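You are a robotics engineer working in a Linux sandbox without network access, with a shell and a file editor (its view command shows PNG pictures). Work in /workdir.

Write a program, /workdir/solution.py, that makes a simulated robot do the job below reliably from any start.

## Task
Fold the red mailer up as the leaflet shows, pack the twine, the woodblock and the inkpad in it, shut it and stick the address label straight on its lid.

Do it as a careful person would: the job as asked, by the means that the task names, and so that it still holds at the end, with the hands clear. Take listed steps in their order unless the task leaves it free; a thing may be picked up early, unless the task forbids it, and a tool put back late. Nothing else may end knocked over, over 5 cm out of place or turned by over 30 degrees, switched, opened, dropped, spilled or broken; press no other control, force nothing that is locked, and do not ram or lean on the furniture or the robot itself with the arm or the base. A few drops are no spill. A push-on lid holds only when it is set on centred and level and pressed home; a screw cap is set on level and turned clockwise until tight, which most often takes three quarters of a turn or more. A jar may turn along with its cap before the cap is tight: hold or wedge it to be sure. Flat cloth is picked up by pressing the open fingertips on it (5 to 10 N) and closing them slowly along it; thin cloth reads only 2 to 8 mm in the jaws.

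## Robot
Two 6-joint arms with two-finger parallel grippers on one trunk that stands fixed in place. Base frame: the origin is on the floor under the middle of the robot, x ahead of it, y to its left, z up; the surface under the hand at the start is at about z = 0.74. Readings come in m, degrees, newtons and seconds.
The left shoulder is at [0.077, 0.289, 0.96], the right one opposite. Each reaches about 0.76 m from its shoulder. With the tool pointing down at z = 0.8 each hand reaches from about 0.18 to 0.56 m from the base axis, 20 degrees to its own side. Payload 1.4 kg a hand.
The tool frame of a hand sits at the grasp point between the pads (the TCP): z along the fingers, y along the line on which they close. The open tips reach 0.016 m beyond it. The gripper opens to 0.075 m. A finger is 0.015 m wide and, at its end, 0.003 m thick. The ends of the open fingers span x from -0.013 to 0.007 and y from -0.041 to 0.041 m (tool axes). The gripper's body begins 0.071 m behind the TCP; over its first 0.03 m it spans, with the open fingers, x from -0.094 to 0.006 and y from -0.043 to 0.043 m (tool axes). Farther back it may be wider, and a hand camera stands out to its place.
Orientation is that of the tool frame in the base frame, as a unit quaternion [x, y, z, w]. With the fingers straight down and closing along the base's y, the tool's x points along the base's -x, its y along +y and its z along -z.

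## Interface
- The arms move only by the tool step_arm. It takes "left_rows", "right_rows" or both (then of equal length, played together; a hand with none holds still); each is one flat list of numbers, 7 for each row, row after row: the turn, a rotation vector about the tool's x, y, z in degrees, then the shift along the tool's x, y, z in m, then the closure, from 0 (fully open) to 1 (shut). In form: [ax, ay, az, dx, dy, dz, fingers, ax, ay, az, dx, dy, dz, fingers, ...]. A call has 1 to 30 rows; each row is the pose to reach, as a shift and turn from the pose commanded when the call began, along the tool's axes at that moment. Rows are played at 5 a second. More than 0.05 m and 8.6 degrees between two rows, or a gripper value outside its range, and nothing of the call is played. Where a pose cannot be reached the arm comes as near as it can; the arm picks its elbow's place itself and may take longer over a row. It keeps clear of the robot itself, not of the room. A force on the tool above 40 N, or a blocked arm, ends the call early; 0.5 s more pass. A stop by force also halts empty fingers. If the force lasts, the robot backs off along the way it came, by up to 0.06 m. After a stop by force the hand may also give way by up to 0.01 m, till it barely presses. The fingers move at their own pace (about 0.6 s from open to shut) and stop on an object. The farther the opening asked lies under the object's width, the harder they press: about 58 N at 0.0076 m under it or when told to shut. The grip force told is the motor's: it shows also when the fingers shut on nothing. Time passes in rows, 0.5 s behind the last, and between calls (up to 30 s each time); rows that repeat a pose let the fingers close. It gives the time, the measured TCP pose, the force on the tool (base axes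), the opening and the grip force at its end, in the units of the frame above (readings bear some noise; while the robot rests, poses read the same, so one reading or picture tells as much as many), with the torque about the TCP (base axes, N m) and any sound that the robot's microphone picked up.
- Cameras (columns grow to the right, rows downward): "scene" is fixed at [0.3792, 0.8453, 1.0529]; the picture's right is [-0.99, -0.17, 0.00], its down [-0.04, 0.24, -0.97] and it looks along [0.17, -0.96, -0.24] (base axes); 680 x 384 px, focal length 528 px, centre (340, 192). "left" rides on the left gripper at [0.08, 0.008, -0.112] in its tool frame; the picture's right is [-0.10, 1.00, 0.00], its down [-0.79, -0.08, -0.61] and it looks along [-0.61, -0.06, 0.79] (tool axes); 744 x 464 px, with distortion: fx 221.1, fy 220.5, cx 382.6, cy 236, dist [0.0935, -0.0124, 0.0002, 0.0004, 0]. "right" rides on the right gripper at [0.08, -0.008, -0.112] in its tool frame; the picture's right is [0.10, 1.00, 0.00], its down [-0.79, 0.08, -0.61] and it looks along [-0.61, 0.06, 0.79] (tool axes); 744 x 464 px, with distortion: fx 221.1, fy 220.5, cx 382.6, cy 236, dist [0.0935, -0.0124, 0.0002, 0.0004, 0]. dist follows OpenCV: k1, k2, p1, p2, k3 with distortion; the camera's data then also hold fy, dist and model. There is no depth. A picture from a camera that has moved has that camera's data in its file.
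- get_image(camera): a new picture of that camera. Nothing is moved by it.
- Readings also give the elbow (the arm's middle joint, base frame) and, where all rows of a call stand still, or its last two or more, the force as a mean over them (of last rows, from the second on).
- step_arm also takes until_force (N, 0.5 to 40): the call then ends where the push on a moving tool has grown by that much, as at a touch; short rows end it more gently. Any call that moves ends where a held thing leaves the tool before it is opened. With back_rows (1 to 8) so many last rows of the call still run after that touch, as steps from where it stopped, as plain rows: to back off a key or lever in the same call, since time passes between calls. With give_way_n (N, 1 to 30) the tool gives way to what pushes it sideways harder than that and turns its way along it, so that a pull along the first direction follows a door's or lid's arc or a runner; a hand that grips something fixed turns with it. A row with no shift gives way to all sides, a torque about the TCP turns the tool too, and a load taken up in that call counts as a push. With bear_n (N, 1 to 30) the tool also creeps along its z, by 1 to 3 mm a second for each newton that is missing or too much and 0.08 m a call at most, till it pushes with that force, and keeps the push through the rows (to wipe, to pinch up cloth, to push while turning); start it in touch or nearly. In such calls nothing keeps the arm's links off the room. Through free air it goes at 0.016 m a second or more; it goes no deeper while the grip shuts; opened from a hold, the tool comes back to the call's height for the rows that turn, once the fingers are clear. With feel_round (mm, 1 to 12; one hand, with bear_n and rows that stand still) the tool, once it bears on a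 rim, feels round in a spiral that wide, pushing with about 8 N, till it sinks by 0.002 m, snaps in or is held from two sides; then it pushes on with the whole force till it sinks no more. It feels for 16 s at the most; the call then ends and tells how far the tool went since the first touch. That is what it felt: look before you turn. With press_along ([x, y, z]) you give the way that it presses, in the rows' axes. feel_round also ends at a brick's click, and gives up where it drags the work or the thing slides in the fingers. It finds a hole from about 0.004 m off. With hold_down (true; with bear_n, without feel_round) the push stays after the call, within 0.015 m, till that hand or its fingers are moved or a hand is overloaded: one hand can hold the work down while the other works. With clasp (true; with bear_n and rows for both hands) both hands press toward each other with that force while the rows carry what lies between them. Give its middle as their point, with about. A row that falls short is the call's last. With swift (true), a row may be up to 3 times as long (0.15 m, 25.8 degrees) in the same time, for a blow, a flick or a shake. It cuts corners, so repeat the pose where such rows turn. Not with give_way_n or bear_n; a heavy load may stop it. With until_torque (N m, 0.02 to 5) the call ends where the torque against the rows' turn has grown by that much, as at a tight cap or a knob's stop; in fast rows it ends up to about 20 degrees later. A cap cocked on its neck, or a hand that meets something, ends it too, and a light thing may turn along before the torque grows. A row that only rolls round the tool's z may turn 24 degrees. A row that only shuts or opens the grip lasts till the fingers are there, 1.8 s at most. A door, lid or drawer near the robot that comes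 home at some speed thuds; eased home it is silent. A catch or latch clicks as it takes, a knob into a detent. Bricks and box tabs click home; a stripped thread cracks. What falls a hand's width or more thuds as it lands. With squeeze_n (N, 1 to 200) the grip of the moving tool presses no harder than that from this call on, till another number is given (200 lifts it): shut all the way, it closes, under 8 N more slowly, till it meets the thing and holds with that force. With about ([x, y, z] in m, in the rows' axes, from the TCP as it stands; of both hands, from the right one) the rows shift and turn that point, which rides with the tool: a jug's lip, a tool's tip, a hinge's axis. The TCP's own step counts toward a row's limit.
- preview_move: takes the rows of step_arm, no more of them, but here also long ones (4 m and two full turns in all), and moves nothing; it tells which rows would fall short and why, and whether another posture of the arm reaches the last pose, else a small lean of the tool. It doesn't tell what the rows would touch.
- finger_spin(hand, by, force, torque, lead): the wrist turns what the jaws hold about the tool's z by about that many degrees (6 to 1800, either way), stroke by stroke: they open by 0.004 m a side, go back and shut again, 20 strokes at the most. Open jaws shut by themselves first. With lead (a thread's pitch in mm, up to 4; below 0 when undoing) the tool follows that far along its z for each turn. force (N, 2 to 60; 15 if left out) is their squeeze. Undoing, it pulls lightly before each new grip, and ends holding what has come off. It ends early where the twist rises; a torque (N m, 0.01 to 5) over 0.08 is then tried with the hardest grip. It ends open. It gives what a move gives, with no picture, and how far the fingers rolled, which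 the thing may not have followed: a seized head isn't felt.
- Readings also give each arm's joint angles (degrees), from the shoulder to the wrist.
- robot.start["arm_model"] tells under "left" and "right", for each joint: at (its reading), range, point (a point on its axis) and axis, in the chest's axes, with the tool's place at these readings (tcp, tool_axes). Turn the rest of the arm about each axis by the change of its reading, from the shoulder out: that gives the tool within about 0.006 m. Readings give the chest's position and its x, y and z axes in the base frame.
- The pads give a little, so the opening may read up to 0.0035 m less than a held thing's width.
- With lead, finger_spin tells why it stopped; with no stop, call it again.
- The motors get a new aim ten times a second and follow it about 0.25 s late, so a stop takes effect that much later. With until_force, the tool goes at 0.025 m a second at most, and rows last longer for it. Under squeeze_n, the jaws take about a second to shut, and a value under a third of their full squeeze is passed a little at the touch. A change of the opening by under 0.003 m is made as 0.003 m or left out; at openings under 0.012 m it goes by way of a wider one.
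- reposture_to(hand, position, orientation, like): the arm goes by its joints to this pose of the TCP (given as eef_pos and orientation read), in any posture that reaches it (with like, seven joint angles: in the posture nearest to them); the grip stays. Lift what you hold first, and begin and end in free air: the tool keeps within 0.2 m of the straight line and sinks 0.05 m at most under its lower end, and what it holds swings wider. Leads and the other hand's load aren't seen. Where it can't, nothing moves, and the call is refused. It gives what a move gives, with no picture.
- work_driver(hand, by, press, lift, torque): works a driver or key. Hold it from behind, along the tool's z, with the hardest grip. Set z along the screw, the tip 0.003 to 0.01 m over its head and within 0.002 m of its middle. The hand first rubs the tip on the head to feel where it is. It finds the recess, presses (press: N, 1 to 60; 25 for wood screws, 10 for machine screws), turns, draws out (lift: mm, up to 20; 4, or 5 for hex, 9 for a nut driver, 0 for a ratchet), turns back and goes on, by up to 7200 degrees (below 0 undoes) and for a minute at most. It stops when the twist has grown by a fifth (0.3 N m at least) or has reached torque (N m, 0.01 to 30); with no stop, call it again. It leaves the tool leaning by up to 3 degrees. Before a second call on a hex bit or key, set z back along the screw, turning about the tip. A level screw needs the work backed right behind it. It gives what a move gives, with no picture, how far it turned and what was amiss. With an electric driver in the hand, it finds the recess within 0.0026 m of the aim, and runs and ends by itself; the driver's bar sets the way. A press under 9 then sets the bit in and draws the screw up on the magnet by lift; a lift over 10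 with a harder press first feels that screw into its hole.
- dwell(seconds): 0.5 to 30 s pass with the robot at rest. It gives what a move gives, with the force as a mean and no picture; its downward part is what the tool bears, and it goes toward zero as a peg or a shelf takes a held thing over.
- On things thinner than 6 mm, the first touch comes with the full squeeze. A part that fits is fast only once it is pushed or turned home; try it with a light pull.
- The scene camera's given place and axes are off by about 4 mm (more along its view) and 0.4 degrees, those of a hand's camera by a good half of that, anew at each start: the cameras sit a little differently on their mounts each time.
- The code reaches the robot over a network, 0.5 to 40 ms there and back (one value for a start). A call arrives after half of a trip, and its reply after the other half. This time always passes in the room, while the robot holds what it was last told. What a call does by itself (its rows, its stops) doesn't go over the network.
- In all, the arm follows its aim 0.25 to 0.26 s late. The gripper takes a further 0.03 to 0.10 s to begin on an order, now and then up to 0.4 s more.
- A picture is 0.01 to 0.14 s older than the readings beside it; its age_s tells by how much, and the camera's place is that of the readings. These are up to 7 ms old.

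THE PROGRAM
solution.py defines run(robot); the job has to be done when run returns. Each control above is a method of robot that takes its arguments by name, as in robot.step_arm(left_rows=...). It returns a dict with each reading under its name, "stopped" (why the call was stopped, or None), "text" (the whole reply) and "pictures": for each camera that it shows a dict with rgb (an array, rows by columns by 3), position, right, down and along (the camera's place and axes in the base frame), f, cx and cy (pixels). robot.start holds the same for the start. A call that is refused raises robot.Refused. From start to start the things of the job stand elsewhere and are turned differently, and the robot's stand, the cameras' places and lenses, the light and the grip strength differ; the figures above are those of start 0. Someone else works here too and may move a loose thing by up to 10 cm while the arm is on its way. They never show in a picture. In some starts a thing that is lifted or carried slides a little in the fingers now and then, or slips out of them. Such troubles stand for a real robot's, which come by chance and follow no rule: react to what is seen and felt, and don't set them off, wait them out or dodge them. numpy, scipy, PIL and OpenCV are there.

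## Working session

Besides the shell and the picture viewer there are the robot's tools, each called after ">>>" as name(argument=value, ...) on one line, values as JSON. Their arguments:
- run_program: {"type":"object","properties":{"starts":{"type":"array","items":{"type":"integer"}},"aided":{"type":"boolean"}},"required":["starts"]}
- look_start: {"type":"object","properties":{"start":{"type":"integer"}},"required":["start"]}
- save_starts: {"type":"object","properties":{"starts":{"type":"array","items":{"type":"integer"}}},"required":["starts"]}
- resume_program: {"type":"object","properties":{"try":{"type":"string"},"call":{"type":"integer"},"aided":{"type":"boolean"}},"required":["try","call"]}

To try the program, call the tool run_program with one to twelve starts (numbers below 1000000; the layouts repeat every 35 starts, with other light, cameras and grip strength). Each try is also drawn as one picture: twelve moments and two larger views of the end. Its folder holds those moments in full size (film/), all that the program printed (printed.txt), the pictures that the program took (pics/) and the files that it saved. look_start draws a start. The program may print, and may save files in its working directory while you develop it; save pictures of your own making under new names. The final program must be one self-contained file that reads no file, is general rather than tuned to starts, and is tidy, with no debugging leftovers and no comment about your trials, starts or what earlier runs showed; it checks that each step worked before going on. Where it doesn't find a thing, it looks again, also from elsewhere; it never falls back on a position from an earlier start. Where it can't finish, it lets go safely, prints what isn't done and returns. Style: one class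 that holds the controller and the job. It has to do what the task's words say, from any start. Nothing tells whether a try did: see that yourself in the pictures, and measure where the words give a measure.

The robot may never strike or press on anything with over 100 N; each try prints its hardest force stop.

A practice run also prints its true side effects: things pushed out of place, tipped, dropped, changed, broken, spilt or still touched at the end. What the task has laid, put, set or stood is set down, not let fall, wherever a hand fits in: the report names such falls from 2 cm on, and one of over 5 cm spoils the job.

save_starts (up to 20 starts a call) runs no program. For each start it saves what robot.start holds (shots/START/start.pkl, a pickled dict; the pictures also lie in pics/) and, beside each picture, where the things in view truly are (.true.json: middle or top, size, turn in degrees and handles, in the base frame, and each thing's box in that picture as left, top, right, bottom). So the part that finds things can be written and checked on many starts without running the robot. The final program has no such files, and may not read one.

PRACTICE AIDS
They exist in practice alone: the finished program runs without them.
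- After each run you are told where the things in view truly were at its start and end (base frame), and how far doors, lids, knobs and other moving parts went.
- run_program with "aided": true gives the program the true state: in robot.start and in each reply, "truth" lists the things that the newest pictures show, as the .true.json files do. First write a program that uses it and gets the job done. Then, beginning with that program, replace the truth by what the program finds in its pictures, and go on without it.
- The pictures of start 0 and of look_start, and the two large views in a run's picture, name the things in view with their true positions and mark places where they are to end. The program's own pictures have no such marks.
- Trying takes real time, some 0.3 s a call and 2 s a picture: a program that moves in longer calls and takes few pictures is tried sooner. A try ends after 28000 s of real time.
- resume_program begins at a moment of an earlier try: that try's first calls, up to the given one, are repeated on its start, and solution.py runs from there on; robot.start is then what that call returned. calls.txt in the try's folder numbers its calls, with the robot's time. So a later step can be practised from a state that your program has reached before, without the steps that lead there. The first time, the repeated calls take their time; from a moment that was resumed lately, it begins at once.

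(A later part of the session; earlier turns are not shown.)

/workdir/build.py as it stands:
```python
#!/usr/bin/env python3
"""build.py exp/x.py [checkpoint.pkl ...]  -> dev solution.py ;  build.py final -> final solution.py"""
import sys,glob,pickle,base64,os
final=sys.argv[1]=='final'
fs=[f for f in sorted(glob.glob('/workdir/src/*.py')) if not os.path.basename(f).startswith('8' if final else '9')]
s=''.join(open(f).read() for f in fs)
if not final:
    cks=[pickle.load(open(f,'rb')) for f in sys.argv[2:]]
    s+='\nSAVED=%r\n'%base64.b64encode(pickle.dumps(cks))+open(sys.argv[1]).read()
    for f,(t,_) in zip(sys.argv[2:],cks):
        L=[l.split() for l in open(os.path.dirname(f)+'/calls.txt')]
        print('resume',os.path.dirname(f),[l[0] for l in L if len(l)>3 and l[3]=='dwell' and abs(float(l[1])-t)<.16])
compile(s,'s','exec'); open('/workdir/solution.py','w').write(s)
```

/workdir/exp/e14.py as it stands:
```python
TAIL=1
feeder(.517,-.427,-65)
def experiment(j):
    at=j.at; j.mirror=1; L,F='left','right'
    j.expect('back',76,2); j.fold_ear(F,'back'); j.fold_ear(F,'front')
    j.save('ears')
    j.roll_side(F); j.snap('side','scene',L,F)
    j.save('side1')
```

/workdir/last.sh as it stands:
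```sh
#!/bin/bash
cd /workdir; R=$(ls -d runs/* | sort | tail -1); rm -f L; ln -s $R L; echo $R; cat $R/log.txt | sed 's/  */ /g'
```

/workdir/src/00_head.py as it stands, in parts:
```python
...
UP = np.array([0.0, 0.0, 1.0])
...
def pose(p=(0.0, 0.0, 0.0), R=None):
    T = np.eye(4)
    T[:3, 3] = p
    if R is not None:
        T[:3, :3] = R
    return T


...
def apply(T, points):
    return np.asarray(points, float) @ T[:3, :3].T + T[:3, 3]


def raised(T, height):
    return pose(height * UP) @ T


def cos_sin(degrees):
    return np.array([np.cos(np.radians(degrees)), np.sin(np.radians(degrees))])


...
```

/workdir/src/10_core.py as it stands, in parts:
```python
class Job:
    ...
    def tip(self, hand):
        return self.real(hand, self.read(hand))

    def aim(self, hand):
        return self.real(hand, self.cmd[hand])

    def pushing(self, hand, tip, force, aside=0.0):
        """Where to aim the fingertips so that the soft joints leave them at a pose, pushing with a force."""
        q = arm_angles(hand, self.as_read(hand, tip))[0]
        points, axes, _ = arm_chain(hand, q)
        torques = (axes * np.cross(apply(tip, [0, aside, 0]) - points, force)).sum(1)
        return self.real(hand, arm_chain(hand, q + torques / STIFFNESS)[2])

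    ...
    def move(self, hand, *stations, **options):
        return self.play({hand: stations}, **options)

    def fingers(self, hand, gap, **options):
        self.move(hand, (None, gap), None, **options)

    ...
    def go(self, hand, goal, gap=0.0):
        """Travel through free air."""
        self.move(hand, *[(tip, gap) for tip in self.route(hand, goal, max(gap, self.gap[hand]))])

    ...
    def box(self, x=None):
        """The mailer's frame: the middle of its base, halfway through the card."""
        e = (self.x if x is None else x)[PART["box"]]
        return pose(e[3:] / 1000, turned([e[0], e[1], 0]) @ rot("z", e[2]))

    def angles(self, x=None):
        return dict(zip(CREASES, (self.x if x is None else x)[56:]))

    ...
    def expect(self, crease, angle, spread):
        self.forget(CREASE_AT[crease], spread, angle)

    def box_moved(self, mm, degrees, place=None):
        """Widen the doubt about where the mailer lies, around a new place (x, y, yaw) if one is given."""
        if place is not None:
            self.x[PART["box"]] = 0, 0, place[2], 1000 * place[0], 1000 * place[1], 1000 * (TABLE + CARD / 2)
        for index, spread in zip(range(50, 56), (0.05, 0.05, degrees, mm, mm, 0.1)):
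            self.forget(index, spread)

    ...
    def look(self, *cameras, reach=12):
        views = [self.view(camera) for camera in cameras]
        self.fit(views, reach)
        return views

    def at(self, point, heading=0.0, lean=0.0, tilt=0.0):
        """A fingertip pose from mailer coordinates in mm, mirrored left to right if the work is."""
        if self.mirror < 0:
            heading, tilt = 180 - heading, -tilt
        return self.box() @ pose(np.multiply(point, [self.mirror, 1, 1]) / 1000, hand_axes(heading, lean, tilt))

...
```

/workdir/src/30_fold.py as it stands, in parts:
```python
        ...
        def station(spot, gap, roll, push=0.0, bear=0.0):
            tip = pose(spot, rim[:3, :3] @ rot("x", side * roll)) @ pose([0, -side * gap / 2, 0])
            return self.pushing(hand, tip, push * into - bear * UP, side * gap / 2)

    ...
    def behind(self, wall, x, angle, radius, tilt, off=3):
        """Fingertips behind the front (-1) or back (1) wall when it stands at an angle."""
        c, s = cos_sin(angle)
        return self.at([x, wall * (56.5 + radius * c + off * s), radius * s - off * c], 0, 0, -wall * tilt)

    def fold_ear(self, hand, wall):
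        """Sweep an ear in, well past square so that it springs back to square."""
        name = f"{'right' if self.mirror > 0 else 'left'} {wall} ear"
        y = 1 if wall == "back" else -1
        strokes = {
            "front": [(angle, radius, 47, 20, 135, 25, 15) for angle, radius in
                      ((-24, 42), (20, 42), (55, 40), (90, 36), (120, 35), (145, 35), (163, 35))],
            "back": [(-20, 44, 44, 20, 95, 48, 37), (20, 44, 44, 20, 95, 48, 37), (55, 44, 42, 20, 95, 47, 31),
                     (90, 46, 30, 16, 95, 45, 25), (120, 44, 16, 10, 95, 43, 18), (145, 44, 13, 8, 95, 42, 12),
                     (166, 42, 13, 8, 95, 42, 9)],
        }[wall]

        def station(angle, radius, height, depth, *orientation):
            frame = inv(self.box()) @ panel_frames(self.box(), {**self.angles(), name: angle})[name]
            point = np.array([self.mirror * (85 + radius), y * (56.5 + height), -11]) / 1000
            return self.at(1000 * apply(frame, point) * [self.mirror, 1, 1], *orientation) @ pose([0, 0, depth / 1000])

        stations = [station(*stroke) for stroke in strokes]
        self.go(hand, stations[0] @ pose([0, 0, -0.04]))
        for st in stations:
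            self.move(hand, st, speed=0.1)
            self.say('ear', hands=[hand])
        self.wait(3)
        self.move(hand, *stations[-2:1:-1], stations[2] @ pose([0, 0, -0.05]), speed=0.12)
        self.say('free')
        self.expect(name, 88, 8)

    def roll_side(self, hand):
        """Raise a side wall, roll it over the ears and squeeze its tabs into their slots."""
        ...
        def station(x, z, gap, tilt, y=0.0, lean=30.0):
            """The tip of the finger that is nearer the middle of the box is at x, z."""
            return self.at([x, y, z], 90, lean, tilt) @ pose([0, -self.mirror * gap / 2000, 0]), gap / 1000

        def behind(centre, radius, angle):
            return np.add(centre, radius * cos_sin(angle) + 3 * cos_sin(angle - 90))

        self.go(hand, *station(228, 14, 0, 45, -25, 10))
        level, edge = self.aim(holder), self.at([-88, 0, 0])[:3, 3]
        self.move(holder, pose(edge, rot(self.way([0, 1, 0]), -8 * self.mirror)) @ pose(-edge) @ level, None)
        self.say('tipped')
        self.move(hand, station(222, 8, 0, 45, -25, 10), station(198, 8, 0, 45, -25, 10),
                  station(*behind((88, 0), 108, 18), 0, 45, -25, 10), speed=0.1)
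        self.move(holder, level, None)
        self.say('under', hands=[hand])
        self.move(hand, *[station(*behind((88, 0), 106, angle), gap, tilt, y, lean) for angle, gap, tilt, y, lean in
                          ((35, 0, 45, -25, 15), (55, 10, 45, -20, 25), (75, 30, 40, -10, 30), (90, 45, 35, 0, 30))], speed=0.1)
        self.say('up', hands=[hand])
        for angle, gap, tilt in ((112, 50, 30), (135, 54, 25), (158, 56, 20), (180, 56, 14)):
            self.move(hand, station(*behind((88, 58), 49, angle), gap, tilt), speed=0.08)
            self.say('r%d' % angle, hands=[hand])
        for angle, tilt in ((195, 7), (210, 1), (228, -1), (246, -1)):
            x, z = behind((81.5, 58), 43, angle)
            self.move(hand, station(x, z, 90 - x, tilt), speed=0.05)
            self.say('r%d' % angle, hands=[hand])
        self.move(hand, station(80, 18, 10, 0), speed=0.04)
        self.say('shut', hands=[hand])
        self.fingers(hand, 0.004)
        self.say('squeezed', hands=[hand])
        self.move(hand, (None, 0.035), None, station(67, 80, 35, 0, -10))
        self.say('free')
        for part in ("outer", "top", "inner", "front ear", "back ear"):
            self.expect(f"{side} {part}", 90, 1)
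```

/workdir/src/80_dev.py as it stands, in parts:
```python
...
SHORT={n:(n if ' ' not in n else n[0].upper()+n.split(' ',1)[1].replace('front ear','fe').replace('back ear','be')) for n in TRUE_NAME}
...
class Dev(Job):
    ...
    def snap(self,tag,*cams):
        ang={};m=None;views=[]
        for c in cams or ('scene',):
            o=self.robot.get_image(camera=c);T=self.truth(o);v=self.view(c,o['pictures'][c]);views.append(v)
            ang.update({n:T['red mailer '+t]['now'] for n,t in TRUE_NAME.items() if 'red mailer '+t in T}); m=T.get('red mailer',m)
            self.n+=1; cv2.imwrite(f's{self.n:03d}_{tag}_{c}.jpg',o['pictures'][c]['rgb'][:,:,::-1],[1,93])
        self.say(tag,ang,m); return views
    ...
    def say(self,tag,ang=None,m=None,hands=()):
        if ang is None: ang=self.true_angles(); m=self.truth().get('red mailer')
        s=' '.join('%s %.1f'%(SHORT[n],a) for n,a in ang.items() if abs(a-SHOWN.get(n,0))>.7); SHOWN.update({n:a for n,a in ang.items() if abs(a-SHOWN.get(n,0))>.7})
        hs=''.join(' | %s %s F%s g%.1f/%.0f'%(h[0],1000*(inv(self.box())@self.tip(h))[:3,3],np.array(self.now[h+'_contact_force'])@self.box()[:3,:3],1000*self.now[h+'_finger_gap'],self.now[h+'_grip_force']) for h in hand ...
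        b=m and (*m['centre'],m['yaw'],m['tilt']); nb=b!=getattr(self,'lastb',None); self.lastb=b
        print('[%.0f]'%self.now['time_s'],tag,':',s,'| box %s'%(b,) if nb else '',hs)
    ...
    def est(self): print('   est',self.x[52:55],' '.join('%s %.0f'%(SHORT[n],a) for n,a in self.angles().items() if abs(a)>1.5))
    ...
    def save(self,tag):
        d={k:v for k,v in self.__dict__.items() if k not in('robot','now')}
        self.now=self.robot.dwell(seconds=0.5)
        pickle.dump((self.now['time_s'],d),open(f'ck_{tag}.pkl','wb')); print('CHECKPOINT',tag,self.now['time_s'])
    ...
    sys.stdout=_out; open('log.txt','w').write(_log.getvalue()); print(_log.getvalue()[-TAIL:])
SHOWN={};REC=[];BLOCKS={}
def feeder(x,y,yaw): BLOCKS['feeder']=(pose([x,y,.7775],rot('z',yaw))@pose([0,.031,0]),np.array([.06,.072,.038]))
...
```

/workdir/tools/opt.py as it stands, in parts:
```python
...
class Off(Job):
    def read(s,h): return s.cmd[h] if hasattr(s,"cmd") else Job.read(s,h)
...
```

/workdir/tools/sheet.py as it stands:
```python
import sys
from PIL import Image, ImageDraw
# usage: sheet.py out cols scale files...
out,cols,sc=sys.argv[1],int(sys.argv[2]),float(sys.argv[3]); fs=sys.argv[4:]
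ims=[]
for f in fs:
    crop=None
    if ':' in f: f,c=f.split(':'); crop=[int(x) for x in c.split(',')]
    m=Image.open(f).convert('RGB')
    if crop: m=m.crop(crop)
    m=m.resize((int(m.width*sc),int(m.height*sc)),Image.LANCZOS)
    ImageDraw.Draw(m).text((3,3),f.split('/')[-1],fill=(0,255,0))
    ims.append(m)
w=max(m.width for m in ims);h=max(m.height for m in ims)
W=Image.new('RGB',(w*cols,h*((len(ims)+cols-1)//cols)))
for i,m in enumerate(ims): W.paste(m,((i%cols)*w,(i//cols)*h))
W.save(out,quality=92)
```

>>> resume_program(try="runs/029_start18", call=119, aided=true)

```text
start 18: the program ran to its end; ended at 223 s after 41 calls; force stops 0; side effects: kit box front is still touched; kit box right roll is still touched; kit box right inner is still touched; picture: runs/031_start18/film.png
truly, at the start (base frame, m): red mailer middle [0.412, -0.105, 0.741], turned -5.0 degrees; twine middle [0.256, 0.166, 0.749], turned -22.0 degrees; red mailer inside top [0.412, -0.101, 0.743], turned -5.0 degrees; woodblock middle [0.309, 0.249, 0.749], turned 77.0 degrees; inkpad middle [0.532, 0.226, 0.749], turned -88.0 degrees; address label middle [0.517, -0.427, 0.815], turned -65.0 degrees; red mailer left lid wing middle [0.328, 0.073, 0.741], turned to 0.0 degrees (shut 90.0, open 0.0); red mailer left front ear middle [0.296, -0.18, 0.741], turned to -0.0 degrees (shut 90.0, open 0.0); red mailer front wall middle [0.405, -0.19, 0.741], turned to 0.0 degrees (shut 90.0, open 0.0); red mailer lid middle [0.425, 0.064, 0.741], turned to -0.0 degrees (shut 90.0, open 0.0); red mailer left back ear middle [0.309, -0.012, 0.741], turned to 0.0 degrees (shut 90.0, open 0.0); red mailer left outer wall middle [0.295, -0.095, 0.741], turned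 to -0.0 degrees (shut 90.0, open 0.0); red mailer tuck flap middle [0.432, 0.144, 0.741], turned to -0.0 degrees (shut 90.0, open 0.0); red mailer left wall top middle [0.262, -0.093, 0.741], turned to 0.0 degrees (shut 90.0, open 0.0); red mailer left inner wall middle [0.231, -0.09, 0.741], turned to 0.0 degrees (shut 90.0, open 0.0); red mailer back wall middle [0.419, -0.019, 0.741], turned to -0.0 degrees (shut 90.0, open 0.0)
truly, at the end (base frame, m): red mailer middle [0.396, -0.005, 0.751], turned -90.0 degrees; twine middle [0.256, 0.166, 0.749], turned -22.0 degrees; red mailer inside top [0.4, -0.005, 0.752], turned -90.0 degrees; woodblock middle [0.3, 0.257, 0.749], turned 60.0 degrees; inkpad middle [0.532, 0.226, 0.749], turned -88.0 degrees; address label middle [0.517, -0.427, 0.815], turned -65.0 degrees; red mailer right wall top middle [0.395, -0.099, 0.82], turned to 31.4 degrees (shut 90.0, open 0.0); red mailer right inner wall middle [0.395, -0.07, 0.818], turned to 76.2 degrees (shut 90.0, open 0.0); red mailer right outer wall middle [0.395, -0.097, 0.788], turned to 76.6 degrees (shut 90.0, open 0.0); red mailer left front ear middle [0.337, 0.107, 0.768], turned to -7.5 degrees (shut 90.0, open 0.0); red mailer right front ear middle [0.364, -0.087, 0.786], turned to 88.8 degrees (shut 90.0, open 0.0); red mailer front wall middle [0.34, -0.002, 0.779], turned to 90.7 degrees (shut 90.0, open 0.0); red mailer right back ear middle [0.441, -0.089, 0.795], turned to 82.8 degrees (shut 90.0, open 0.0); red mailer left outer wall middle [0.396, 0.112, 0.742], turned to 4.8 degrees (shut 90.0, open 0.0); red mailer right lid wing middle [0.495, -0.093, 0.865], turned to 13.3 degrees (shut 90.0, open 0.0); red mailer left wall top middle [0.397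, 0.145, 0.742], turned to 1.1 degrees (shut 90.0, open 0.0)
truly, parts that move: red mailer left lid wing turns from 90 (shut) to 0 (open) degrees: 0 at the start, 0 to 0 on the way, 0 at the end; red mailer left front ear turns from 90 (shut) to 0 (open) degrees: -0 at the start, -8.4 to -0 on the way, -7.5 at the end; red mailer front wall turns from 90 (shut) to 0 (open) degrees: 0 at the start, 0 to 92.7 on the way, 90.7 at the end; red mailer lid turns from 90 (shut) to 0 (open) degrees: -0 at the start, -0 to -0 on the way, -0 at the end; red mailer left back ear turns from 90 (shut) to 0 (open) degrees: 0 at the start, -6.4 to 0 on the way, -4.4 at the end; red mailer left outer wall turns from 90 (shut) to 0 (open) degrees: -0 at the start, -0 to 7.5 on the way, 4.8 at the end; red mailer tuck flap turns from 90 (shut) to 0 (open) degrees: -0 at the start, -0 to -0 on the way, -0 at the end; red mailer left wall top turns from 90 (shut) to 0 (open) degrees: 0 at the start, 0 to 2.7 on the way, 1.1 at the end
```

```bash
cd /workdir && ./last.sh
```

```text
runs/031_start18
[174] ear : front 88.1 back 74.6 Lfe -6.6 Rbe -3.6 | box (0.401, 0.001, 0.743, -89.0, 2) | r [113.9 106. 26.5] F[-0. -2.9 2.2] g0.0/40
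[175] ear : back 82.1 Rbe 6.8 | box (0.4, 0.001, 0.743, -89.0, 2) | r [120.5 78.5 34.7] F[ 0.7 2.6 -1.2] g0.0/40
[176] ear : front 90.9 Rfe -6.6 Rbe 18.4 Router 0.9 | box (0.395, 0.005, 0.743, -89.0, 1) | r [115.7 54.9 37.1] F[ 1.1 3.2 -3.4] g0.0/40
[177] ear : Rbe 51.1 | box (0.396, 0.009, 0.743, -87.0, 1) | r [98.7 41. 34.5] F[ 6.7 2.7 -0.7] g0.0/40
[178] ear : front 92.5 Rbe 47.0 Router 0.1 Rwing 2.6 | box (0.395, 0.023, 0.741, -83.0, 0) | r [87.6 48.4 30.5] F[15.5 -0.8 8.4] g0.0/40
[179] ear : Rbe 48.6 Rwing 21.9 | box (0.398, 0.035, 0.741, -78.0, 0) | r [74.9 59.3 30.1] F[16.8 -1.9 13.2] g0.0/39
[180] ear : back 76.9 Rbe 105.0 Rwing 13.3 | box (0.395, 0.025, 0.742, -84.0, 0) | r [55.2 51. 14.8] F[ 5.1 -2.8 3.5] g0.0/40
[186] free : front 90.1 Louter 3.3 Rbe 58.4 | box (0.4, 0.006, 0.747, -88.0, 3) 
[191] ear : Lbe -3.6 Rfe -2.7 | r [108.9 -85.4 27.2] F[ 0.7 -2. 1.7] g0.0/40
[192] ear : front 89.3 Rfe 25.9 | box (0.403, 0.005, 0.748, -88.0, 4) | r [117.7 -57.4 29.5] F[ 1. -4.4 1.1] g0.0/39
[192] ear : Rfe 54.5 | box (0.404, 0.005, 0.748, -87.0, 4) | r [108.7 -37.3 30.6] F[ 0.5 -1.2 0.1] g0.0/39
[193] ear : Rfe 85.7 | box (0.405, 0.005, 0.748, -88.0, 4) | r [ 89.5 -24.7 31.8] F[ 2.6 -3.7 1.2] g0.0/40
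[194] ear : back 75.5 Rfe 111.4 | box (0.404, 0.005, 0.747, -88.0, 4) | r [ 71.9 -23.1 31.4] F[ 3.3 -3.3 0.2] g0.0/39
[195] ear : Rfe 132.3 | box (0.403, 0.005, 0.747, -88.0, 4) | r [ 57.2 -27.7 32. ] F[0. 0.7 0. ] g0.0/40
[196] ear : Rfe 146.7 | box (0.4, 0.006, 0.746, -89.0, 3) | r [ 50.6 -33.8 30.5] F[-0.8 4.7 -1.7] g0.0/40
[201] free : Rfe 82.9 | box (0.4, 0.005, 0.747, -89.0, 3) 
CHECKPOINT ears 202.1
[205] tipped : front 90.9 Lfe -8.2 Lbe -6.4 Louter 7.5 Ltop 2.7 | box (0.401, 0.005, 0.761, -88.0, 11) 
[208] under : front 89.3 Lbe -4.4 Louter 3.8 Ltop 1.3 Router 10.1 Rtop 5.5 Rinner 4.8 | box (0.401, 0.001, 0.748, -89.0, 4) | r [191.8 -24.8 29.8] F[ 0.9 0.7 -1.8] g0.0/40
[210] up : Rfe 88.7 Rbe 84.9 Router 80.8 Rtop 6.3 | box (0.402, 0.004, 0.747, -88.0, 3) | r [112.1 -1.8 91.3] F[ 2.2 -3. 0.3] g44.5/0
[211] r112 : Rfe 90.0 Rbe 90.9 Router 90.4 Rtop 8.8 Rinner 7.4 | r [96.5 -0.1 91.5] F[ 2. -0.8 -0.2] g50.3/0
[213] r135 : Louter 2.5 Rbe 93.7 Rtop 30.8 Rinner 13.3 | box (0.402, 0.008, 0.746, -88.0, 2) | r [83.1 1.8 82.2] F[ 3.8 -1.7 1.8] g54.2/0
[214] r158 : Louter 1.7 Rbe 99.4 Rtop 55.8 Rinner 14.1 | box (0.403, 0.011, 0.745, -88.0, 2) | r [73.2 2. 70. ] F[ 4.3 -2.8 3.7] g54.2/0
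[215] r180 : Louter 0.9 Rtop 54.9 Rinner 37.5 | box (0.403, 0.018, 0.742, -87.0, 0) | r [66.6 2.8 57.8] F[ 4.7 -4. 5.6] g54.2/0
[215] r195 : Rbe 96.3 Rtop 42.5 Rinner 66.9 | r [61.9 4.7 51.9] F[ 2.6 -2.7 5. ] g51.1/0
[216] r210 : back 63.9 Rbe 93.8 Rtop 34.7 Rinner 85.8 | r [58.8 6.8 45.9] F[ 1.8 -1.7 7. ] g47.2/0
[218] r228 : Rbe 91.7 Rtop 30.4 Rinner 95.8 | box (0.403, 0.016, 0.742, -88.0, 0) | r [57.4 9.8 39.6] F[ 0.7 -2.4 14.1] g40.6/4
[219] r246 : Rbe 89.6 Router 89.7 Rtop 22.9 Rinner 109.3 | box (0.403, 0.016, 0.741, -87.0, 0) | r [62.4 9.4 34.9] F[ 2. -8.6 28.3] g32.8/33
[220] shut : front 88.6 | box (0.405, 0.016, 0.742, -87.0, 0) | r [64.2 11.4 33.9] F[ 0.7 -9.6 27.1] g30.8/48
[220] squeezed : Rtop 21.9 Rinner 110.1 | box (0.406, 0.016, 0.741, -87.0, 0) | r [64.2 11.6 33.9] F[ 1.2 -9.1 27. ] g30.8/47
[222] free : front 91.2 Louter 5.2 Rfe 89.1 Rbe 85.5 Router 81.9 Rtop 30.5 Rinner 79.2 | box (0.395, -0.007, 0.752, -91.0, 6) 
[222] side : Router 80.6 Rinner 78.3 | box (0.395, -0.006, 0.752, -90.0, 6) 
CHECKPOINT side1 223.2
real 108
```

```bash
cd /workdir && python3 - <<'E'
s=open('src/30_fold.py').read()
s=s.replace('''{**self.angles(), name: angle})[name]''','''{wall: leaning if angle < 0 else 88, name: angle})[name]''')
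s=s.replace('''        y = 1 if wall == "back" else -1
''','''        y, leaning = 1 if wall == "back" else -1, self.angles()[wall]
''')
s=s.replace('''            return self.at(1000 * apply(frame, point) * [self.mirror, 1, 1], *orientation) @ pose([0, 0, depth / 1000])
''','''            tip = self.at(1000 * apply(frame, point) * [self.mirror, 1, 1], *orientation) @ pose([0, 0, depth / 1000])
            return self.pushing(hand, tip, (angle > 0) * 2 * (self.box() @ frame)[:3, 2])
''')
s=s.replace("(-20, 44, 44, 20, 95, 48, 37), (20, 44, 44, 20, 95, 48, 37), (55, 44, 42, 20, 95, 47, 31)","(-14, 46, 44, 20, 100, 45, 39), (20, 46, 44, 20, 98, 45, 39), (55, 47, 42, 20, 95, 46, 33)")
s=s.replace("(90, 46, 30, 16,","(90, 46, 36, 18,").replace("(166, 42, 13, 8","(170, 42, 13, 8")
s=s.replace("level, edge = self.aim(holder),","level, edge = self.aim(holder),").replace("@ pose(-edge) @ level, None)","@ pose(-edge) @ self.tip(holder), None)")
open('src/30_fold.py','w').write(s)
s=open('src/80_dev.py').read()
s=s.replace("        hs=''.join(","        s+=''.join(' %s?'%SHORT[n] for n in WATCH if n not in ang)\n        hs=''.join(").replace("SHOWN={};","WATCH=[];SHOWN={};")
open('src/80_dev.py','w').write(s)
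E
sed -i "s/j.expect('back',76,2);/WATCH.append('back'); j.move(L,j.pushing(L,at([-50,-56.5,23],0,27,0),-9*UP),None); j.say('down',hands=[L]); j.expect('back',76,2);/" exp/e14.py;python3 build.py exp/e14.py runs/029_start18/ck_B.pkl && python3 tools/dry.py | grep -v est | cut -c1-200
```

```text
resume runs/029_start18 ['119']
   CLOSE[0] l {'front': -9, 'left front ear': -1} ['experiment:782']
   CLOSE[195] l {'front': -8, 'left front ear': -7} ['roll_side:671']
   CLOSE[198] l {'front': -9, 'left front ear': -1} ['roll_side:675']
   CLOSE[207] r {'right front ear': -1} ['roll_side:687']
   CLOSE[208] r {'right front ear': -3} ['fingers:418']
dry ok 210.6
```

>>> resume_program(try="runs/029_start18", call=119, aided=true)

```text
start 18: the program ran to its end; ended at 226 s after 42 calls; force stops 1, the hardest at 44 N; side effects: kit box front is still touched; kit box right inner is still touched; picture: runs/032_start18/film.png
truly, at the start (base frame, m): red mailer middle [0.412, -0.105, 0.741], turned -5.0 degrees; twine middle [0.256, 0.166, 0.749], turned -22.0 degrees; red mailer inside top [0.412, -0.101, 0.743], turned -5.0 degrees; woodblock middle [0.309, 0.249, 0.749], turned 77.0 degrees; inkpad middle [0.532, 0.226, 0.749], turned -88.0 degrees; address label middle [0.517, -0.427, 0.815], turned -65.0 degrees; red mailer left lid wing middle [0.328, 0.073, 0.741], turned to 0.0 degrees (shut 90.0, open 0.0); red mailer left front ear middle [0.296, -0.18, 0.741], turned to -0.0 degrees (shut 90.0, open 0.0); red mailer front wall middle [0.405, -0.19, 0.741], turned to 0.0 degrees (shut 90.0, open 0.0); red mailer lid middle [0.425, 0.064, 0.741], turned to -0.0 degrees (shut 90.0, open 0.0); red mailer left back ear middle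 [0.309, -0.012, 0.741], turned to 0.0 degrees (shut 90.0, open 0.0); red mailer left outer wall middle [0.295, -0.095, 0.741], turned to -0.0 degrees (shut 90.0, open 0.0); red mailer tuck flap middle [0.432, 0.144, 0.741], turned to -0.0 degrees (shut 90.0, open 0.0); red mailer left wall top middle [0.262, -0.093, 0.741], turned to 0.0 degrees (shut 90.0, open 0.0); red mailer left inner wall middle [0.231, -0.09, 0.741], turned to 0.0 degrees (shut 90.0, open 0.0); red mailer back wall middle [0.419, -0.019, 0.741], turned to -0.0 degrees (shut 90.0, open 0.0)
truly, at the end (base frame, m): red mailer middle [0.405, 0.009, 0.741], turned -88.0 degrees; twine middle [0.256, 0.166, 0.749], turned -22.0 degrees; red mailer inside top [0.409, 0.009, 0.743], turned -88.0 degrees; woodblock middle [0.309, 0.249, 0.749], turned 77.0 degrees; inkpad middle [0.532, 0.226, 0.749], turned -88.0 degrees; address label middle [0.517, -0.427, 0.815], turned -65.0 degrees; red mailer right inner wall middle [0.409, -0.079, 0.807], turned to 71.7 degrees (shut 90.0, open 0.0); red mailer right wall top middle [0.41, -0.106, 0.796], turned to 30.9 degrees (shut 90.0, open 0.0); red mailer left front ear middle [0.341, 0.116, 0.769], turned to -7.5 degrees (shut 90.0, open 0.0); red mailer front wall middle [0.349, 0.007, 0.77], turned to 90.5 degrees (shut 90.0, open 0.0); red mailer right front ear middle [0.377, -0.074, 0.769], turned to 97.6 degrees (shut 90.0, open 0.0); red mailer right outer wall middle [0.409, -0.093, 0.767], turned to 62.0 degrees (shut 90.0, open 0.0); red mailer right back ear middle [0.451, -0.076, 0.776], turned to 85.7 degrees (shut 90.0, open 0.0); red mailer left outer wall middle [0.4, 0.126, 0.742], turned to 0.8 degrees (shut 90.0, open 0.0); red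 mailer right lid wing middle [0.501, -0.085, 0.85], turned to 5.3 degrees (shut 90.0, open 0.0); red mailer left back ear middle [0.468, 0.121, 0.767], turned to -4.0 degrees (shut 90.0, open 0.0)
truly, parts that move: red mailer left lid wing turns from 90 (shut) to 0 (open) degrees: 0 at the start, 0 to 0 on the way, 0 at the end; red mailer left front ear turns from 90 (shut) to 0 (open) degrees: -0 at the start, -8 to -0 on the way, -7.5 at the end; red mailer front wall turns from 90 (shut) to 0 (open) degrees: 0 at the start, 0 to 91.8 on the way, 90.5 at the end; red mailer lid turns from 90 (shut) to 0 (open) degrees: -0 at the start, -0 to -0 on the way, -0 at the end; red mailer left back ear turns from 90 (shut) to 0 (open) degrees: 0 at the start, -5 to 0 on the way, -4 at the end; red mailer left outer wall turns from 90 (shut) to 0 (open) degrees: -0 at the start, -0 to 6.8 on the way, 0.8 at the end; red mailer tuck flap turns from 90 (shut) to 0 (open) degrees: -0 at the start, -0 to -0 on the way, -0 at the end; red mailer left wall top turns from 90 (shut) to 0 (open) degrees: 0 at the start, 0 to 0.2 on the way, 0.2 at the end
```

```bash
cd /workdir && ./last.sh
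```

```text
runs/032_start18
[171] down : front 90.4 back 74.6 Lfe -6.6 Lbe -3.6 Rfe -6.6 | box (0.401, 0.002, 0.742, -89.0, 0) | l [-51.6 -59.4 21.4] F[ 1.1 -2.9 9. ] g2.3/57
[175] ear : Rbe -3.6 | r [116.3 99.7 26.5] F[ 0.2 -3. 1.4] g0.0/40
[176] ear : Rbe 12.5 back? | r [118.7 62. 32.2] F[-1.1 3.2 -2.7] g0.0/39
[177] ear : front 91.2 Rbe 38.9 back? | box (0.401, 0.002, 0.742, -90.0, 1) | r [112.6 43.4 32.8] F[ 2.6 3.7 -0.6] g0.0/39
[178] ear : back 92.5 Rbe 71.0 Rwing 4.0 | box (0.403, 0.006, 0.742, -88.0, 0) | r [93. 32.3 29.1] F[ 4.4 3.9 -3. ] g0.0/40
[179] ear : back 86.6 Rbe 98.9 Rwing 5.3 | box (0.406, 0.013, 0.742, -85.0, 0) | r [68.5 27.2 16.4] F[ 1.5 -0.4 -0.2] g0.0/40
[180] ear : back 77.6 Rbe 126.8 | box (0.406, 0.013, 0.741, -85.0, 0) | r [52.2 32.1 11.6] F[ 2.1 -1.8 1.9] g0.0/40
[181] ear : back 68.9 Rbe 153.5 | r [43.5 47. 10.6] F[ 2.3 -2.4 1.4] g0.0/40
[187] free : Rbe 87.4 back? | box (0.406, 0.011, 0.742, -86.0, 0) 
[191] ear : | r [108.9 -84.9 26.9] F[ 1.4 -1. 1.8] g0.0/39
[192] ear : Rfe 16.6 back? | r [116.2 -49.5 31. ] F[ 1.4 -5.6 1.5] g0.0/40
[193] ear : Rfe 49.4 back? | r [106.1 -29.8 32.5] F[ 2. -5.3 1.7] g0.0/39
[194] ear : Rfe 86.7 back? | r [ 84.5 -21.2 32. ] F[ 3.1 -3.9 0.4] g0.0/40
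[195] ear : Rfe 116.5 | r [ 67.1 -23.5 31.5] F[ 3.2 -3.1 1.4] g0.0/40
[196] ear : Rfe 143.6 | r [ 55.2 -28.7 30.5] F[1.6 1.6 1. ] g0.0/39
[196] ear : Rfe 171.7 | box (0.405, 0.01, 0.742, -87.0, 0) | r [ 46.6 -35.3 30.6] F[ 1. 4.1 -0.4] g0.0/39
[202] free : Rfe 97.7 back? 
CHECKPOINT ears 202.8
[206] tipped : Lfe -7.9 Lbe -5.0 Louter 6.8 | box (0.405, 0.01, 0.754, -87.0, 7) 
[209] under : front 90.4 Lbe -4.0 Louter 0.9 Router 12.2 Rtop 7.2 Rinner 6.5 | box (0.404, 0.009, 0.741, -87.0, 0) | r [192.7 -25.4 28.8] F[ 0.7 1.5 -1.7] g0.0/40
[211] up : Router 81.4 Rtop 6.2 Rinner 5.4 back? | r [111. -2.2 91.4] F[ 1.1 -2.3 0.5] g44.5/0
[212] r112 : Rbe 91.3 Router 90.6 Rtop 8.2 Rinner 6.9 back? | box (0.405, 0.009, 0.742, -87.0, 0) | r [95. -0. 91.1] F[0.2 0.4 0.9] g50.3/0
[214] r135 : Rbe 93.4 Rtop 25.9 Rinner 13.6 back? | box (0.405, 0.009, 0.741, -87.0, 0) | r [81.5 1.6 83.4] F[ 3.4 -2.2 1.6] g54.2/0
[215] r158 : Rbe 98.2 Rtop 50.4 back? | r [70.2 1.5 71.6] F[ 3.1 -2.6 2.1] g54.2/0
[216] r180 : Rfe 99.0 Rbe 100.6 Rtop 56.3 Rinner 36.1 back? | r [65.9 1.7 56.9] F[ 3.6 -2.4 3.6] g54.2/0
[217] r195 : Rfe 100.2 Rbe 98.2 Rtop 46.7 Rinner 59.8 | r [61.5 3.5 51. ] F[ 2.9 -2. 3.6] g50.3/0
[218] r210 : Rfe 98.9 Rbe 95.2 Rtop 39.3 Rinner 80.8 | r [61.9 4.7 43.5] F[ 1.5 -2.3 5.6] g47.2/0
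 !![219] stopped in row 2 (right hand): the held thing left the tool; the commanded pose is now the measured one
[219] r228 : Rbe 93.1 Rtop 29.4 Rinner 100.2 | r [63.8 7.8 39.3] F[ 1.6 -1.6 3.5] g38.6/6
[220] r246 : Rfe 97.7 Rbe 90.8 Rtop 24.7 Rinner 110.0 | r [69.1 5.7 31.7] F[ 2.9 -9.4 30.6] g32.8/38
 !![222] stopped in row 2 (right hand): the force on the tool passed its limit at 44 N (the readings are from after the stop); the commanded pose is now the measured one
[222] shut : Rbe 89.4 Router 89.7 Rinner 112.4 | box (0.406, 0.01, 0.742, -87.0, 0) | r [68.8 8.5 38.3] F[ 6. -7.2 15.3] g28.9/50
[222] squeezed : | r [68.8 8.6 38.3] F[ 4.8 -8. 16. ] g28.9/50
[225] free : Rbe 85.7 Router 62.0 Rtop 30.9 Rinner 71.7 back? | box (0.405, 0.009, 0.742, -88.0, 0) 
[225] side : back? | box (0.405, 0.009, 0.741, -88.0, 0) 
CHECKPOINT side1 226.4
real 78
```

```bash
cd /workdir && python3 - <<'E'
s=open('src/30_fold.py').read()
s=s.replace('''        for st in stations:
            self.move(hand, st, speed=0.1)
            self.say('ear', hands=[hand])
''','''        self.move(hand, *stations, speed=0.08)
        self.say('ear', hands=[hand])
''').replace("(145, 35), (163, 35)","(140, 35), (154, 35)")
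s=s.replace('''        for angle, gap, tilt in ((112, 50, 30), (135, 54, 25), (158, 56, 20), (180, 56, 14)):
            self.move(hand, station(*behind((88, 58), 49, angle), gap, tilt), speed=0.08)
            self.say('r%d' % angle, hands=[hand])
''','''        self.move(hand, *[station(*behind((88, 58), 49, angle), gap, tilt) for angle, gap, tilt in
                          ((112, 50, 30), (135, 54, 25), (158, 56, 20), (180, 56, 14))], speed=0.08)
        self.say('r180', hands=[hand])
''')
s=s.replace('''        self.move(hand, (None, 0.035), None, station(67, 80, 35, 0, -10))
        self.say('free')
''','''        self.move(hand, (None, 0.035), None)
        self.say('free')
''')
open('src/30_fold.py','w').write(s)
E
cat > exp/e15.py <<'E'
TAIL=1
feeder(.517,-.427,-65)
def experiment(j):
    at=j.at; j.mirror=1; L,F='left','right'; WATCH.extend(['back','front'])
    j.box_moved(4,2); j.expect('back',72,5); j.expect('front',90,2); j.look(L,F,'scene'); j.est()
    j.mirror=-1
    G=at([-50,-56.5,23],0,27,0)
    j.move(L,(j.tip(L),.03),None,j.tip(L)@pose([0,0,-.05]))
    j.go(L,at([150,-20,110],135,25,15))
    j.go(F,G@pose([0,0,-.05]),.03); j.move(F,G,speed=.1); j.fingers(F,0); j.move(F,j.pushing(F,G,-9*UP),None); j.say('down',hands=[F])
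    j.box_moved(3,2); j.look(L,F); j.est()
    j.fold_ear(L,'back'); j.fold_ear(L,'front')
    G=at([85,18,28],90,42,0)
    j.go(L,raised(G,.045),.035)
    j.box_moved(4,2); j.expect('back',72,5); j.look(L,F); j.est(); j.snap('ears','scene',L,F)
    j.save('ears')
    j.move(L,G,speed=.1); j.fingers(L,0); j.say('grip',hands=[L])
    j.move(L,j.pushing(L,at([85,10,12],90,42,0),-12*UP),None,speed=.05); j.say('down',hands=[L])
    j.move(F,(j.tip(F),.03),None,j.tip(F)@pose([0,0,-.05]))
    j.mirror=1; j.expect('back',90,3);j.expect('front',88,4); j.box_moved(4,2)
    j.go(F,at([150,-20,110],135,25,15)); j.look(L,F); j.est(); j.snap('held','scene',L,F)
    j.save('held')
    j.roll_side(F); j.snap('side','scene',L,F)
    j.save('side1')
E
python3 build.py exp/e15.py runs/032_start18/ck_ears.pkl && python3 tools/dry.py | grep -v est | cut -c1-200
```

```text
resume runs/032_start18 ['141']
   CLOSE[210] r {'front': -5} ['fingers:418']
   CLOSE[211] r {'front': -14, 'right front ear': -2} ['experiment:786']
   CLOSE[234] l {'front': -10, 'left front ear': -18} ['experiment:794']
   CLOSE[235] r {'right front ear': -2} ['experiment:795']
   CLOSE[241] l {'front': -5, 'left front ear': -11} ['roll_side:670']
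   CLOSE[244] l {'front': -8, 'left front ear': -18} ['roll_side:674']
   CLOSE[252] r {'right front ear': -1} ['roll_side:686']
   CLOSE[253] r {'right front ear': -3} ['fingers:418']
dry ok 254.50000000000006
```

>>> resume_program(try="runs/032_start18", call=141, aided=true)

```text
start 18: the program ran to its end; ended at 270 s after 54 calls; force stops 1, the hardest at 43 N; side effects: kit box left back ear is still touched; kit box right inner is still touched; kit box left front ear is still touched; picture: runs/033_start18/film.png
truly, at the start (base frame, m): red mailer middle [0.412, -0.105, 0.741], turned -5.0 degrees; twine middle [0.256, 0.166, 0.749], turned -22.0 degrees; red mailer inside top [0.412, -0.101, 0.743], turned -5.0 degrees; woodblock middle [0.309, 0.249, 0.749], turned 77.0 degrees; inkpad middle [0.532, 0.226, 0.749], turned -88.0 degrees; address label middle [0.517, -0.427, 0.815], turned -65.0 degrees; red mailer left lid wing middle [0.328, 0.073, 0.741], turned to 0.0 degrees (shut 90.0, open 0.0); red mailer left front ear middle [0.296, -0.18, 0.741], turned to -0.0 degrees (shut 90.0, open 0.0); red mailer front wall middle [0.405, -0.19, 0.741], turned to 0.0 degrees (shut 90.0, open 0.0); red mailer lid middle [0.425, 0.064, 0.741], turned to -0.0 degrees (shut 90.0, open 0.0); red mailer left back ear middle [0.309, -0.012, 0.741], turned to 0.0 degrees (shut 90.0, open 0.0); red mailer left outer wall middle [0.295, -0.095, 0.741], turned to -0.0 degrees (shut 90.0, open 0.0); red mailer tuck flap middle [0.432, 0.144, 0.741], turned to -0.0 degrees (shut 90.0, open 0.0); red mailer left wall top middle [0.262, -0.093, 0.741], turned to 0.0 degrees (shut 90.0, open 0.0); red mailer left inner wall middle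 [0.231, -0.09, 0.741], turned to 0.0 degrees (shut 90.0, open 0.0); red mailer back wall middle [0.419, -0.019, 0.741], turned to -0.0 degrees (shut 90.0, open 0.0)
truly, at the end (base frame, m): red mailer middle [0.413, 0.012, 0.741], turned -91.0 degrees; twine middle [0.256, 0.166, 0.749], turned -22.0 degrees; woodblock middle [0.309, 0.249, 0.749], turned 77.0 degrees; inkpad middle [0.532, 0.226, 0.749], turned -88.0 degrees; address label middle [0.517, -0.427, 0.815], turned -65.0 degrees; red mailer right inner wall middle [0.412, -0.054, 0.785], turned to 99.3 degrees (shut 90.0, open 0.0); red mailer right wall top middle [0.412, -0.076, 0.802], turned to 35.9 degrees (shut 90.0, open 0.0); red mailer right outer wall middle [0.412, -0.077, 0.771], turned to 88.6 degrees (shut 90.0, open 0.0); red mailer left front ear middle [0.382, 0.089, 0.768], turned to 108.4 degrees (shut 90.0, open 0.0); red mailer right front ear middle [0.381, -0.07, 0.768], turned to 96.4 degrees (shut 90.0, open 0.0); red mailer left back ear middle [0.455, 0.093, 0.775], turned to 97.4 degrees (shut 90.0, open 0.0); red mailer right back ear middle [0.452, -0.074, 0.775], turned to 89.0 degrees (shut 90.0, open 0.0); red mailer left outer wall middle [0.414, 0.129, 0.742], turned to 0.8 degrees (shut 90.0, open 0.0); red mailer left wall top middle [0.415, 0.162, 0.742], turned to 0.0 degrees (shut 90.0, open 0.0); red mailer front wall middle [0.357, 0.012, 0.77], turned to 91.7 degrees (shut 90.0, open 0.0); red mailer back wall middle [0.478, 0.011, 0.769], turned to 73.4 degrees (shut 90.0, open 0.0)
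truly, parts that move: red mailer left lid wing turns from 90 (shut) to 0 (open) degrees: 0 at the start, 0 to 4.1 on the way, 4.1 at the end; red mailer left front ear turns from 90 (shut) to 0 (open) degrees: -0 at the start, -6.6 to 165.5 on the way, 108.4 at the end; red mailer front wall turns from 90 (shut) to 0 (open) degrees: 0 at the start, 0 to 91.8 on the way, 91.7 at the end; red mailer lid turns from 90 (shut) to 0 (open) degrees: -0 at the start, -0 to -0 on the way, -0 at the end; red mailer left back ear turns from 90 (shut) to 0 (open) degrees: 0 at the start, -3.6 to 154.8 on the way, 97.4 at the end; red mailer left outer wall turns from 90 (shut) to 0 (open) degrees: -0 at the start, -0 to 8.4 on the way, 0.8 at the end; red mailer tuck flap turns from 90 (shut) to 0 (open) degrees: -0 at the start, -0 to -0 on the way, -0 at the end; red mailer left wall top turns from 90 (shut) to 0 (open) degrees: 0 at the start, 0 to 0 on the way, 0 at the end
```

```bash
cd /workdir && ./last.sh;  python3 tools/sheet.py view/a.jpg 3 0.66 L/s0*.jpg
```

```text
runs/033_start18
 est [-87. 405.6 9.5] front 90 back 71 lid 3 Rfe 88 Rbe 89
[213] down : front 90.0 back 69.0 Lfe -6.6 Rfe 97.6 Rbe 87.3 | box (0.405, 0.01, 0.741, -87.0, 0) | r [ 51. -57.1 21.3] F[ 0.7 -1.1 9.5] g2.0/57
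 est [-87.2 405.3 9.9] front 90 back 71 lid 3 Rfe 89 Rbe 89
[220] ear : back 71.4 Lbe 154.4 Lwing 4.0 | box (0.41, 0.001, 0.741, -91.0, 0) | l [-42.6 46.9 10.6] F[-3.4 -3.6 2.2] g0.0/44
[226] free : Lbe 87.9 back? | box (0.409, 0.003, 0.741, -90.0, 0) 
[232] ear : Lfe 165.5 | box (0.408, 0.004, 0.742, -89.0, 0) | l [-50.9 -32.7 29. ] F[ 0.2 4.3 -0.4] g0.0/44
[238] free : Lfe 93.6 back? | box (0.408, 0.004, 0.741, -89.0, 0) 
 est [-89.1 405.9 5.7] front 90 back 71 lid 3 Lfe 88 Lbe 90 Rfe 89 Rbe 91
[241] ears : back? 
CHECKPOINT ears 242.0
[244] grip : Lbe 84.9 | box (0.407, 0.004, 0.741, -89.0, 0) | l [-89.5 14.4 29.8] F[ 1. -0.2 0.9] g2.0/57
 !![246] stopped in row 6 (left hand): the force on the tool passed its limit at 43 N (the readings are from after the stop); the commanded pose is now the measured one
[246] down : front 91.1 back 72.3 Lfe 104.4 Lbe 95.1 | box (0.409, 0.004, 0.742, -90.0, 0) | l [-79.8 16.8 28. ] F[-3.1 -7.1 11.7] g2.0/57
 est [-89.7 408.1 5.3] front 88 back 87 lid 3 Lfe 88 Lbe 89 Rfe 88 Rbe 91
[250] held : 
CHECKPOINT held 251.4
[255] tipped : Louter 8.2 | box (0.411, 0.005, 0.754, -90.0, 8) 
[257] under : front 91.8 Lfe 106.3 Lbe 95.8 Louter 3.3 Router 10.1 Rtop 5.9 Rinner 5.3 | box (0.413, 0.004, 0.746, -91.0, 3) | r [191.7 -23.7 27.9] F[ 1. 1. -1.] g0.0/44
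[260] up : Lfe 107.3 Lbe 96.5 Router 83.1 back? | box (0.412, 0.007, 0.745, -92.0, 3) | r [109.3 -2.2 91. ] F[ 1.2 -3.1 1.4] g44.5/0
[262] r180 : Lfe 106.5 Lbe 95.8 Louter 0.9 Rfe 99.0 Rbe 101.1 Router 90.7 Rtop 60.2 Rinner 34.0 back? | box (0.412, 0.011, 0.741, -91.0, 0) | r [67.2 2. 56. ] F[ 3.1 -1.2 4.7] g54.2/0
[262] r195 : Rfe 102.4 Rbe 99.0 Rtop 50.6 Rinner 58.5 back? | r [62.9 3.4 49.4] F[ 2.2 -1.9 4.3] g50.3/0
[264] r210 : Rfe 97.7 Rbe 91.9 Router 88.9 Rtop 47.5 Rinner 74.6 back? | r [61.6 4.2 42. ] F[ 1.3 -1.3 2.6] g47.6/0
[265] r228 : Rbe 93.1 Router 90.3 Rtop 40.3 Rinner 94.4 back? | box (0.412, 0.012, 0.741, -91.0, 0) | r [65.7 6.4 34.6] F[ 2.8 -4. 12.5] g37.8/3
[265] r246 : Rfe 100.1 Rtop 34.8 Rinner 105.9 back? | r [69.3 6.9 31.4] F[ 3.8 -11.3 28.3] g31.2/20
[266] shut : Lfe 107.4 Lbe 96.7 Rfe 96.9 Rbe 89.4 Rtop 33.5 Rinner 115.3 back? | box (0.413, 0.012, 0.741, -91.0, 0) | r [74.7 7.5 29.7] F[ 2.2 -10.2 27.8] g23.0/54
[267] squeezed : back? | box (0.413, 0.012, 0.741, -90.0, 0) | r [74.9 8. 30.4] F[ 2.3 -10.3 27.8] g22.6/51
 !![269] right hand out of reach, approached as far as the arm can: row 1 (row 1: the arm can't take that pose from this posture; short by 0.0 m and 5.0 degrees)
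[269] free : Lfe 108.5 Lbe 97.5 Router 88.6 Rtop 35.9 Rinner 99.3 back? | box (0.413, 0.012, 0.741, -91.0, 0) 
[269] side : back 73.4 
CHECKPOINT side1 270.4
real 102
```

View /workdir/view/a.jpg

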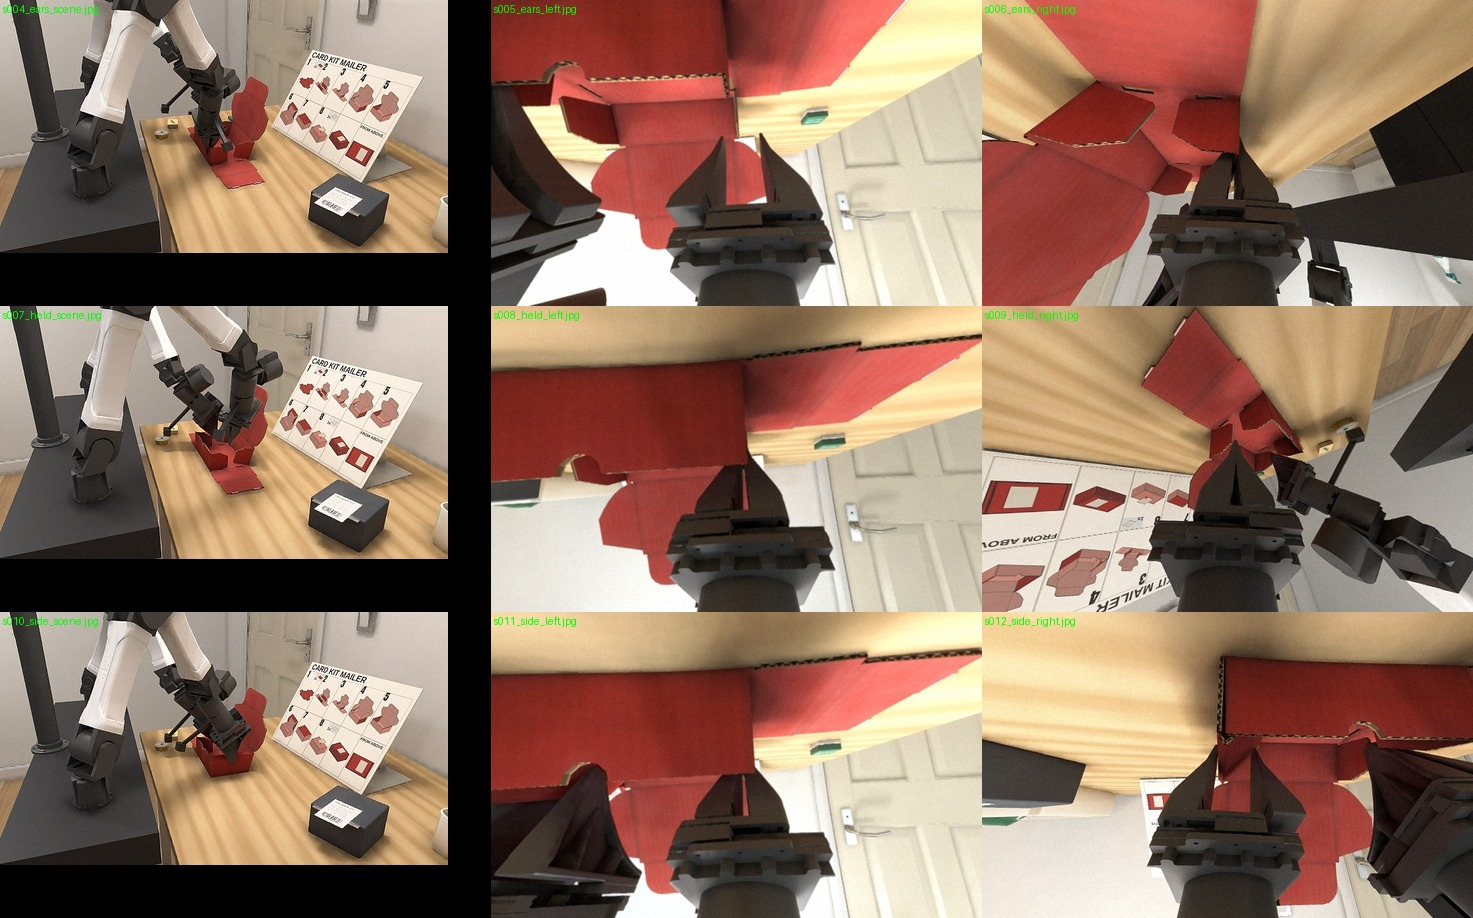

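```bash
cd /workdir && cat > exp/e16.py <<'E'
TAIL=1
feeder(.517,-.427,-65)
def experiment(j):
    at=j.at; j.mirror=-1; L,F='left','right'; WATCH.extend(['back','front'])
    def G(a,lean): 
        c,s=cos_sin(a); return at([85,56.5+22*c-31*s,22*s+31*c],90,lean,0)
    a=j.angles()['back']
    j.go(L,raised(G(a,34),.045),.035)
    j.move(L,G(a,34),speed=.1); j.fingers(L,0); j.say('grip',hands=[L])
    j.move(L,G(82,27),G(90,21),j.pushing(L,G(92,20),-10*UP),None,speed=.05); j.say('down',hands=[L])
    j.move(F,(j.tip(F),.03),None,j.tip(F)@pose([0,0,-.05]))
    j.mirror=1; j.expect('back',90,3);j.expect('front',84,4); j.box_moved(4,2)
    j.go(F,at([150,-20,110],135,25,15)); j.look(L,F); j.est(); j.snap('held','scene')
    j.save('held')
    j.roll_side(F); j.snap('side','scene',L,F)
    j.save('side1')
E
python3 build.py exp/e16.py runs/033_start18/ck_ears.pkl && python3 tools/dry.py | grep -v est | cut -c1-200
```

```text
resume runs/033_start18 ['167']
   CLOSE[245] l {'left back ear': -8} ['experiment:786']
   CLOSE[253] l {'lid': -10, 'tuck': -19, 'left back ear': -3, 'left wing': -13} ['roll_side:670']
   CLOSE[255] l {'lid': -10, 'tuck': -39, 'left back ear': -5, 'left wing': -13} ['roll_side:674']
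   CLOSE[263] r {'right front ear': -1} ['roll_side:686']
   CLOSE[264] r {'right front ear': -3} ['fingers:418']
dry ok 266.09999999999997
```

```bash
cd /workdir && sed -i 's/G(a,34)/G(a,47)/g; s/G(82,27),G(90,21)/G(82,42),G(90,38)/; s/G(92,20)/G(92,37)/' exp/e16.py; python3 build.py exp/e16.py runs/033_start18/ck_ears.pkl && python3 tools/dry.py | grep -v est | cut -c1-200
```

```text
resume runs/033_start18 ['167']
   CLOSE[245] l {'left front ear': -11, 'left back ear': -2} ['experiment:786']
   CLOSE[253] l {'left front ear': -9} ['roll_side:670']
   CLOSE[255] l {'left front ear': -13} ['roll_side:674']
   CLOSE[263] r {'right front ear': -1} ['roll_side:686']
   CLOSE[264] r {'right front ear': -3} ['fingers:418']
dry ok 265.8999999999999
```

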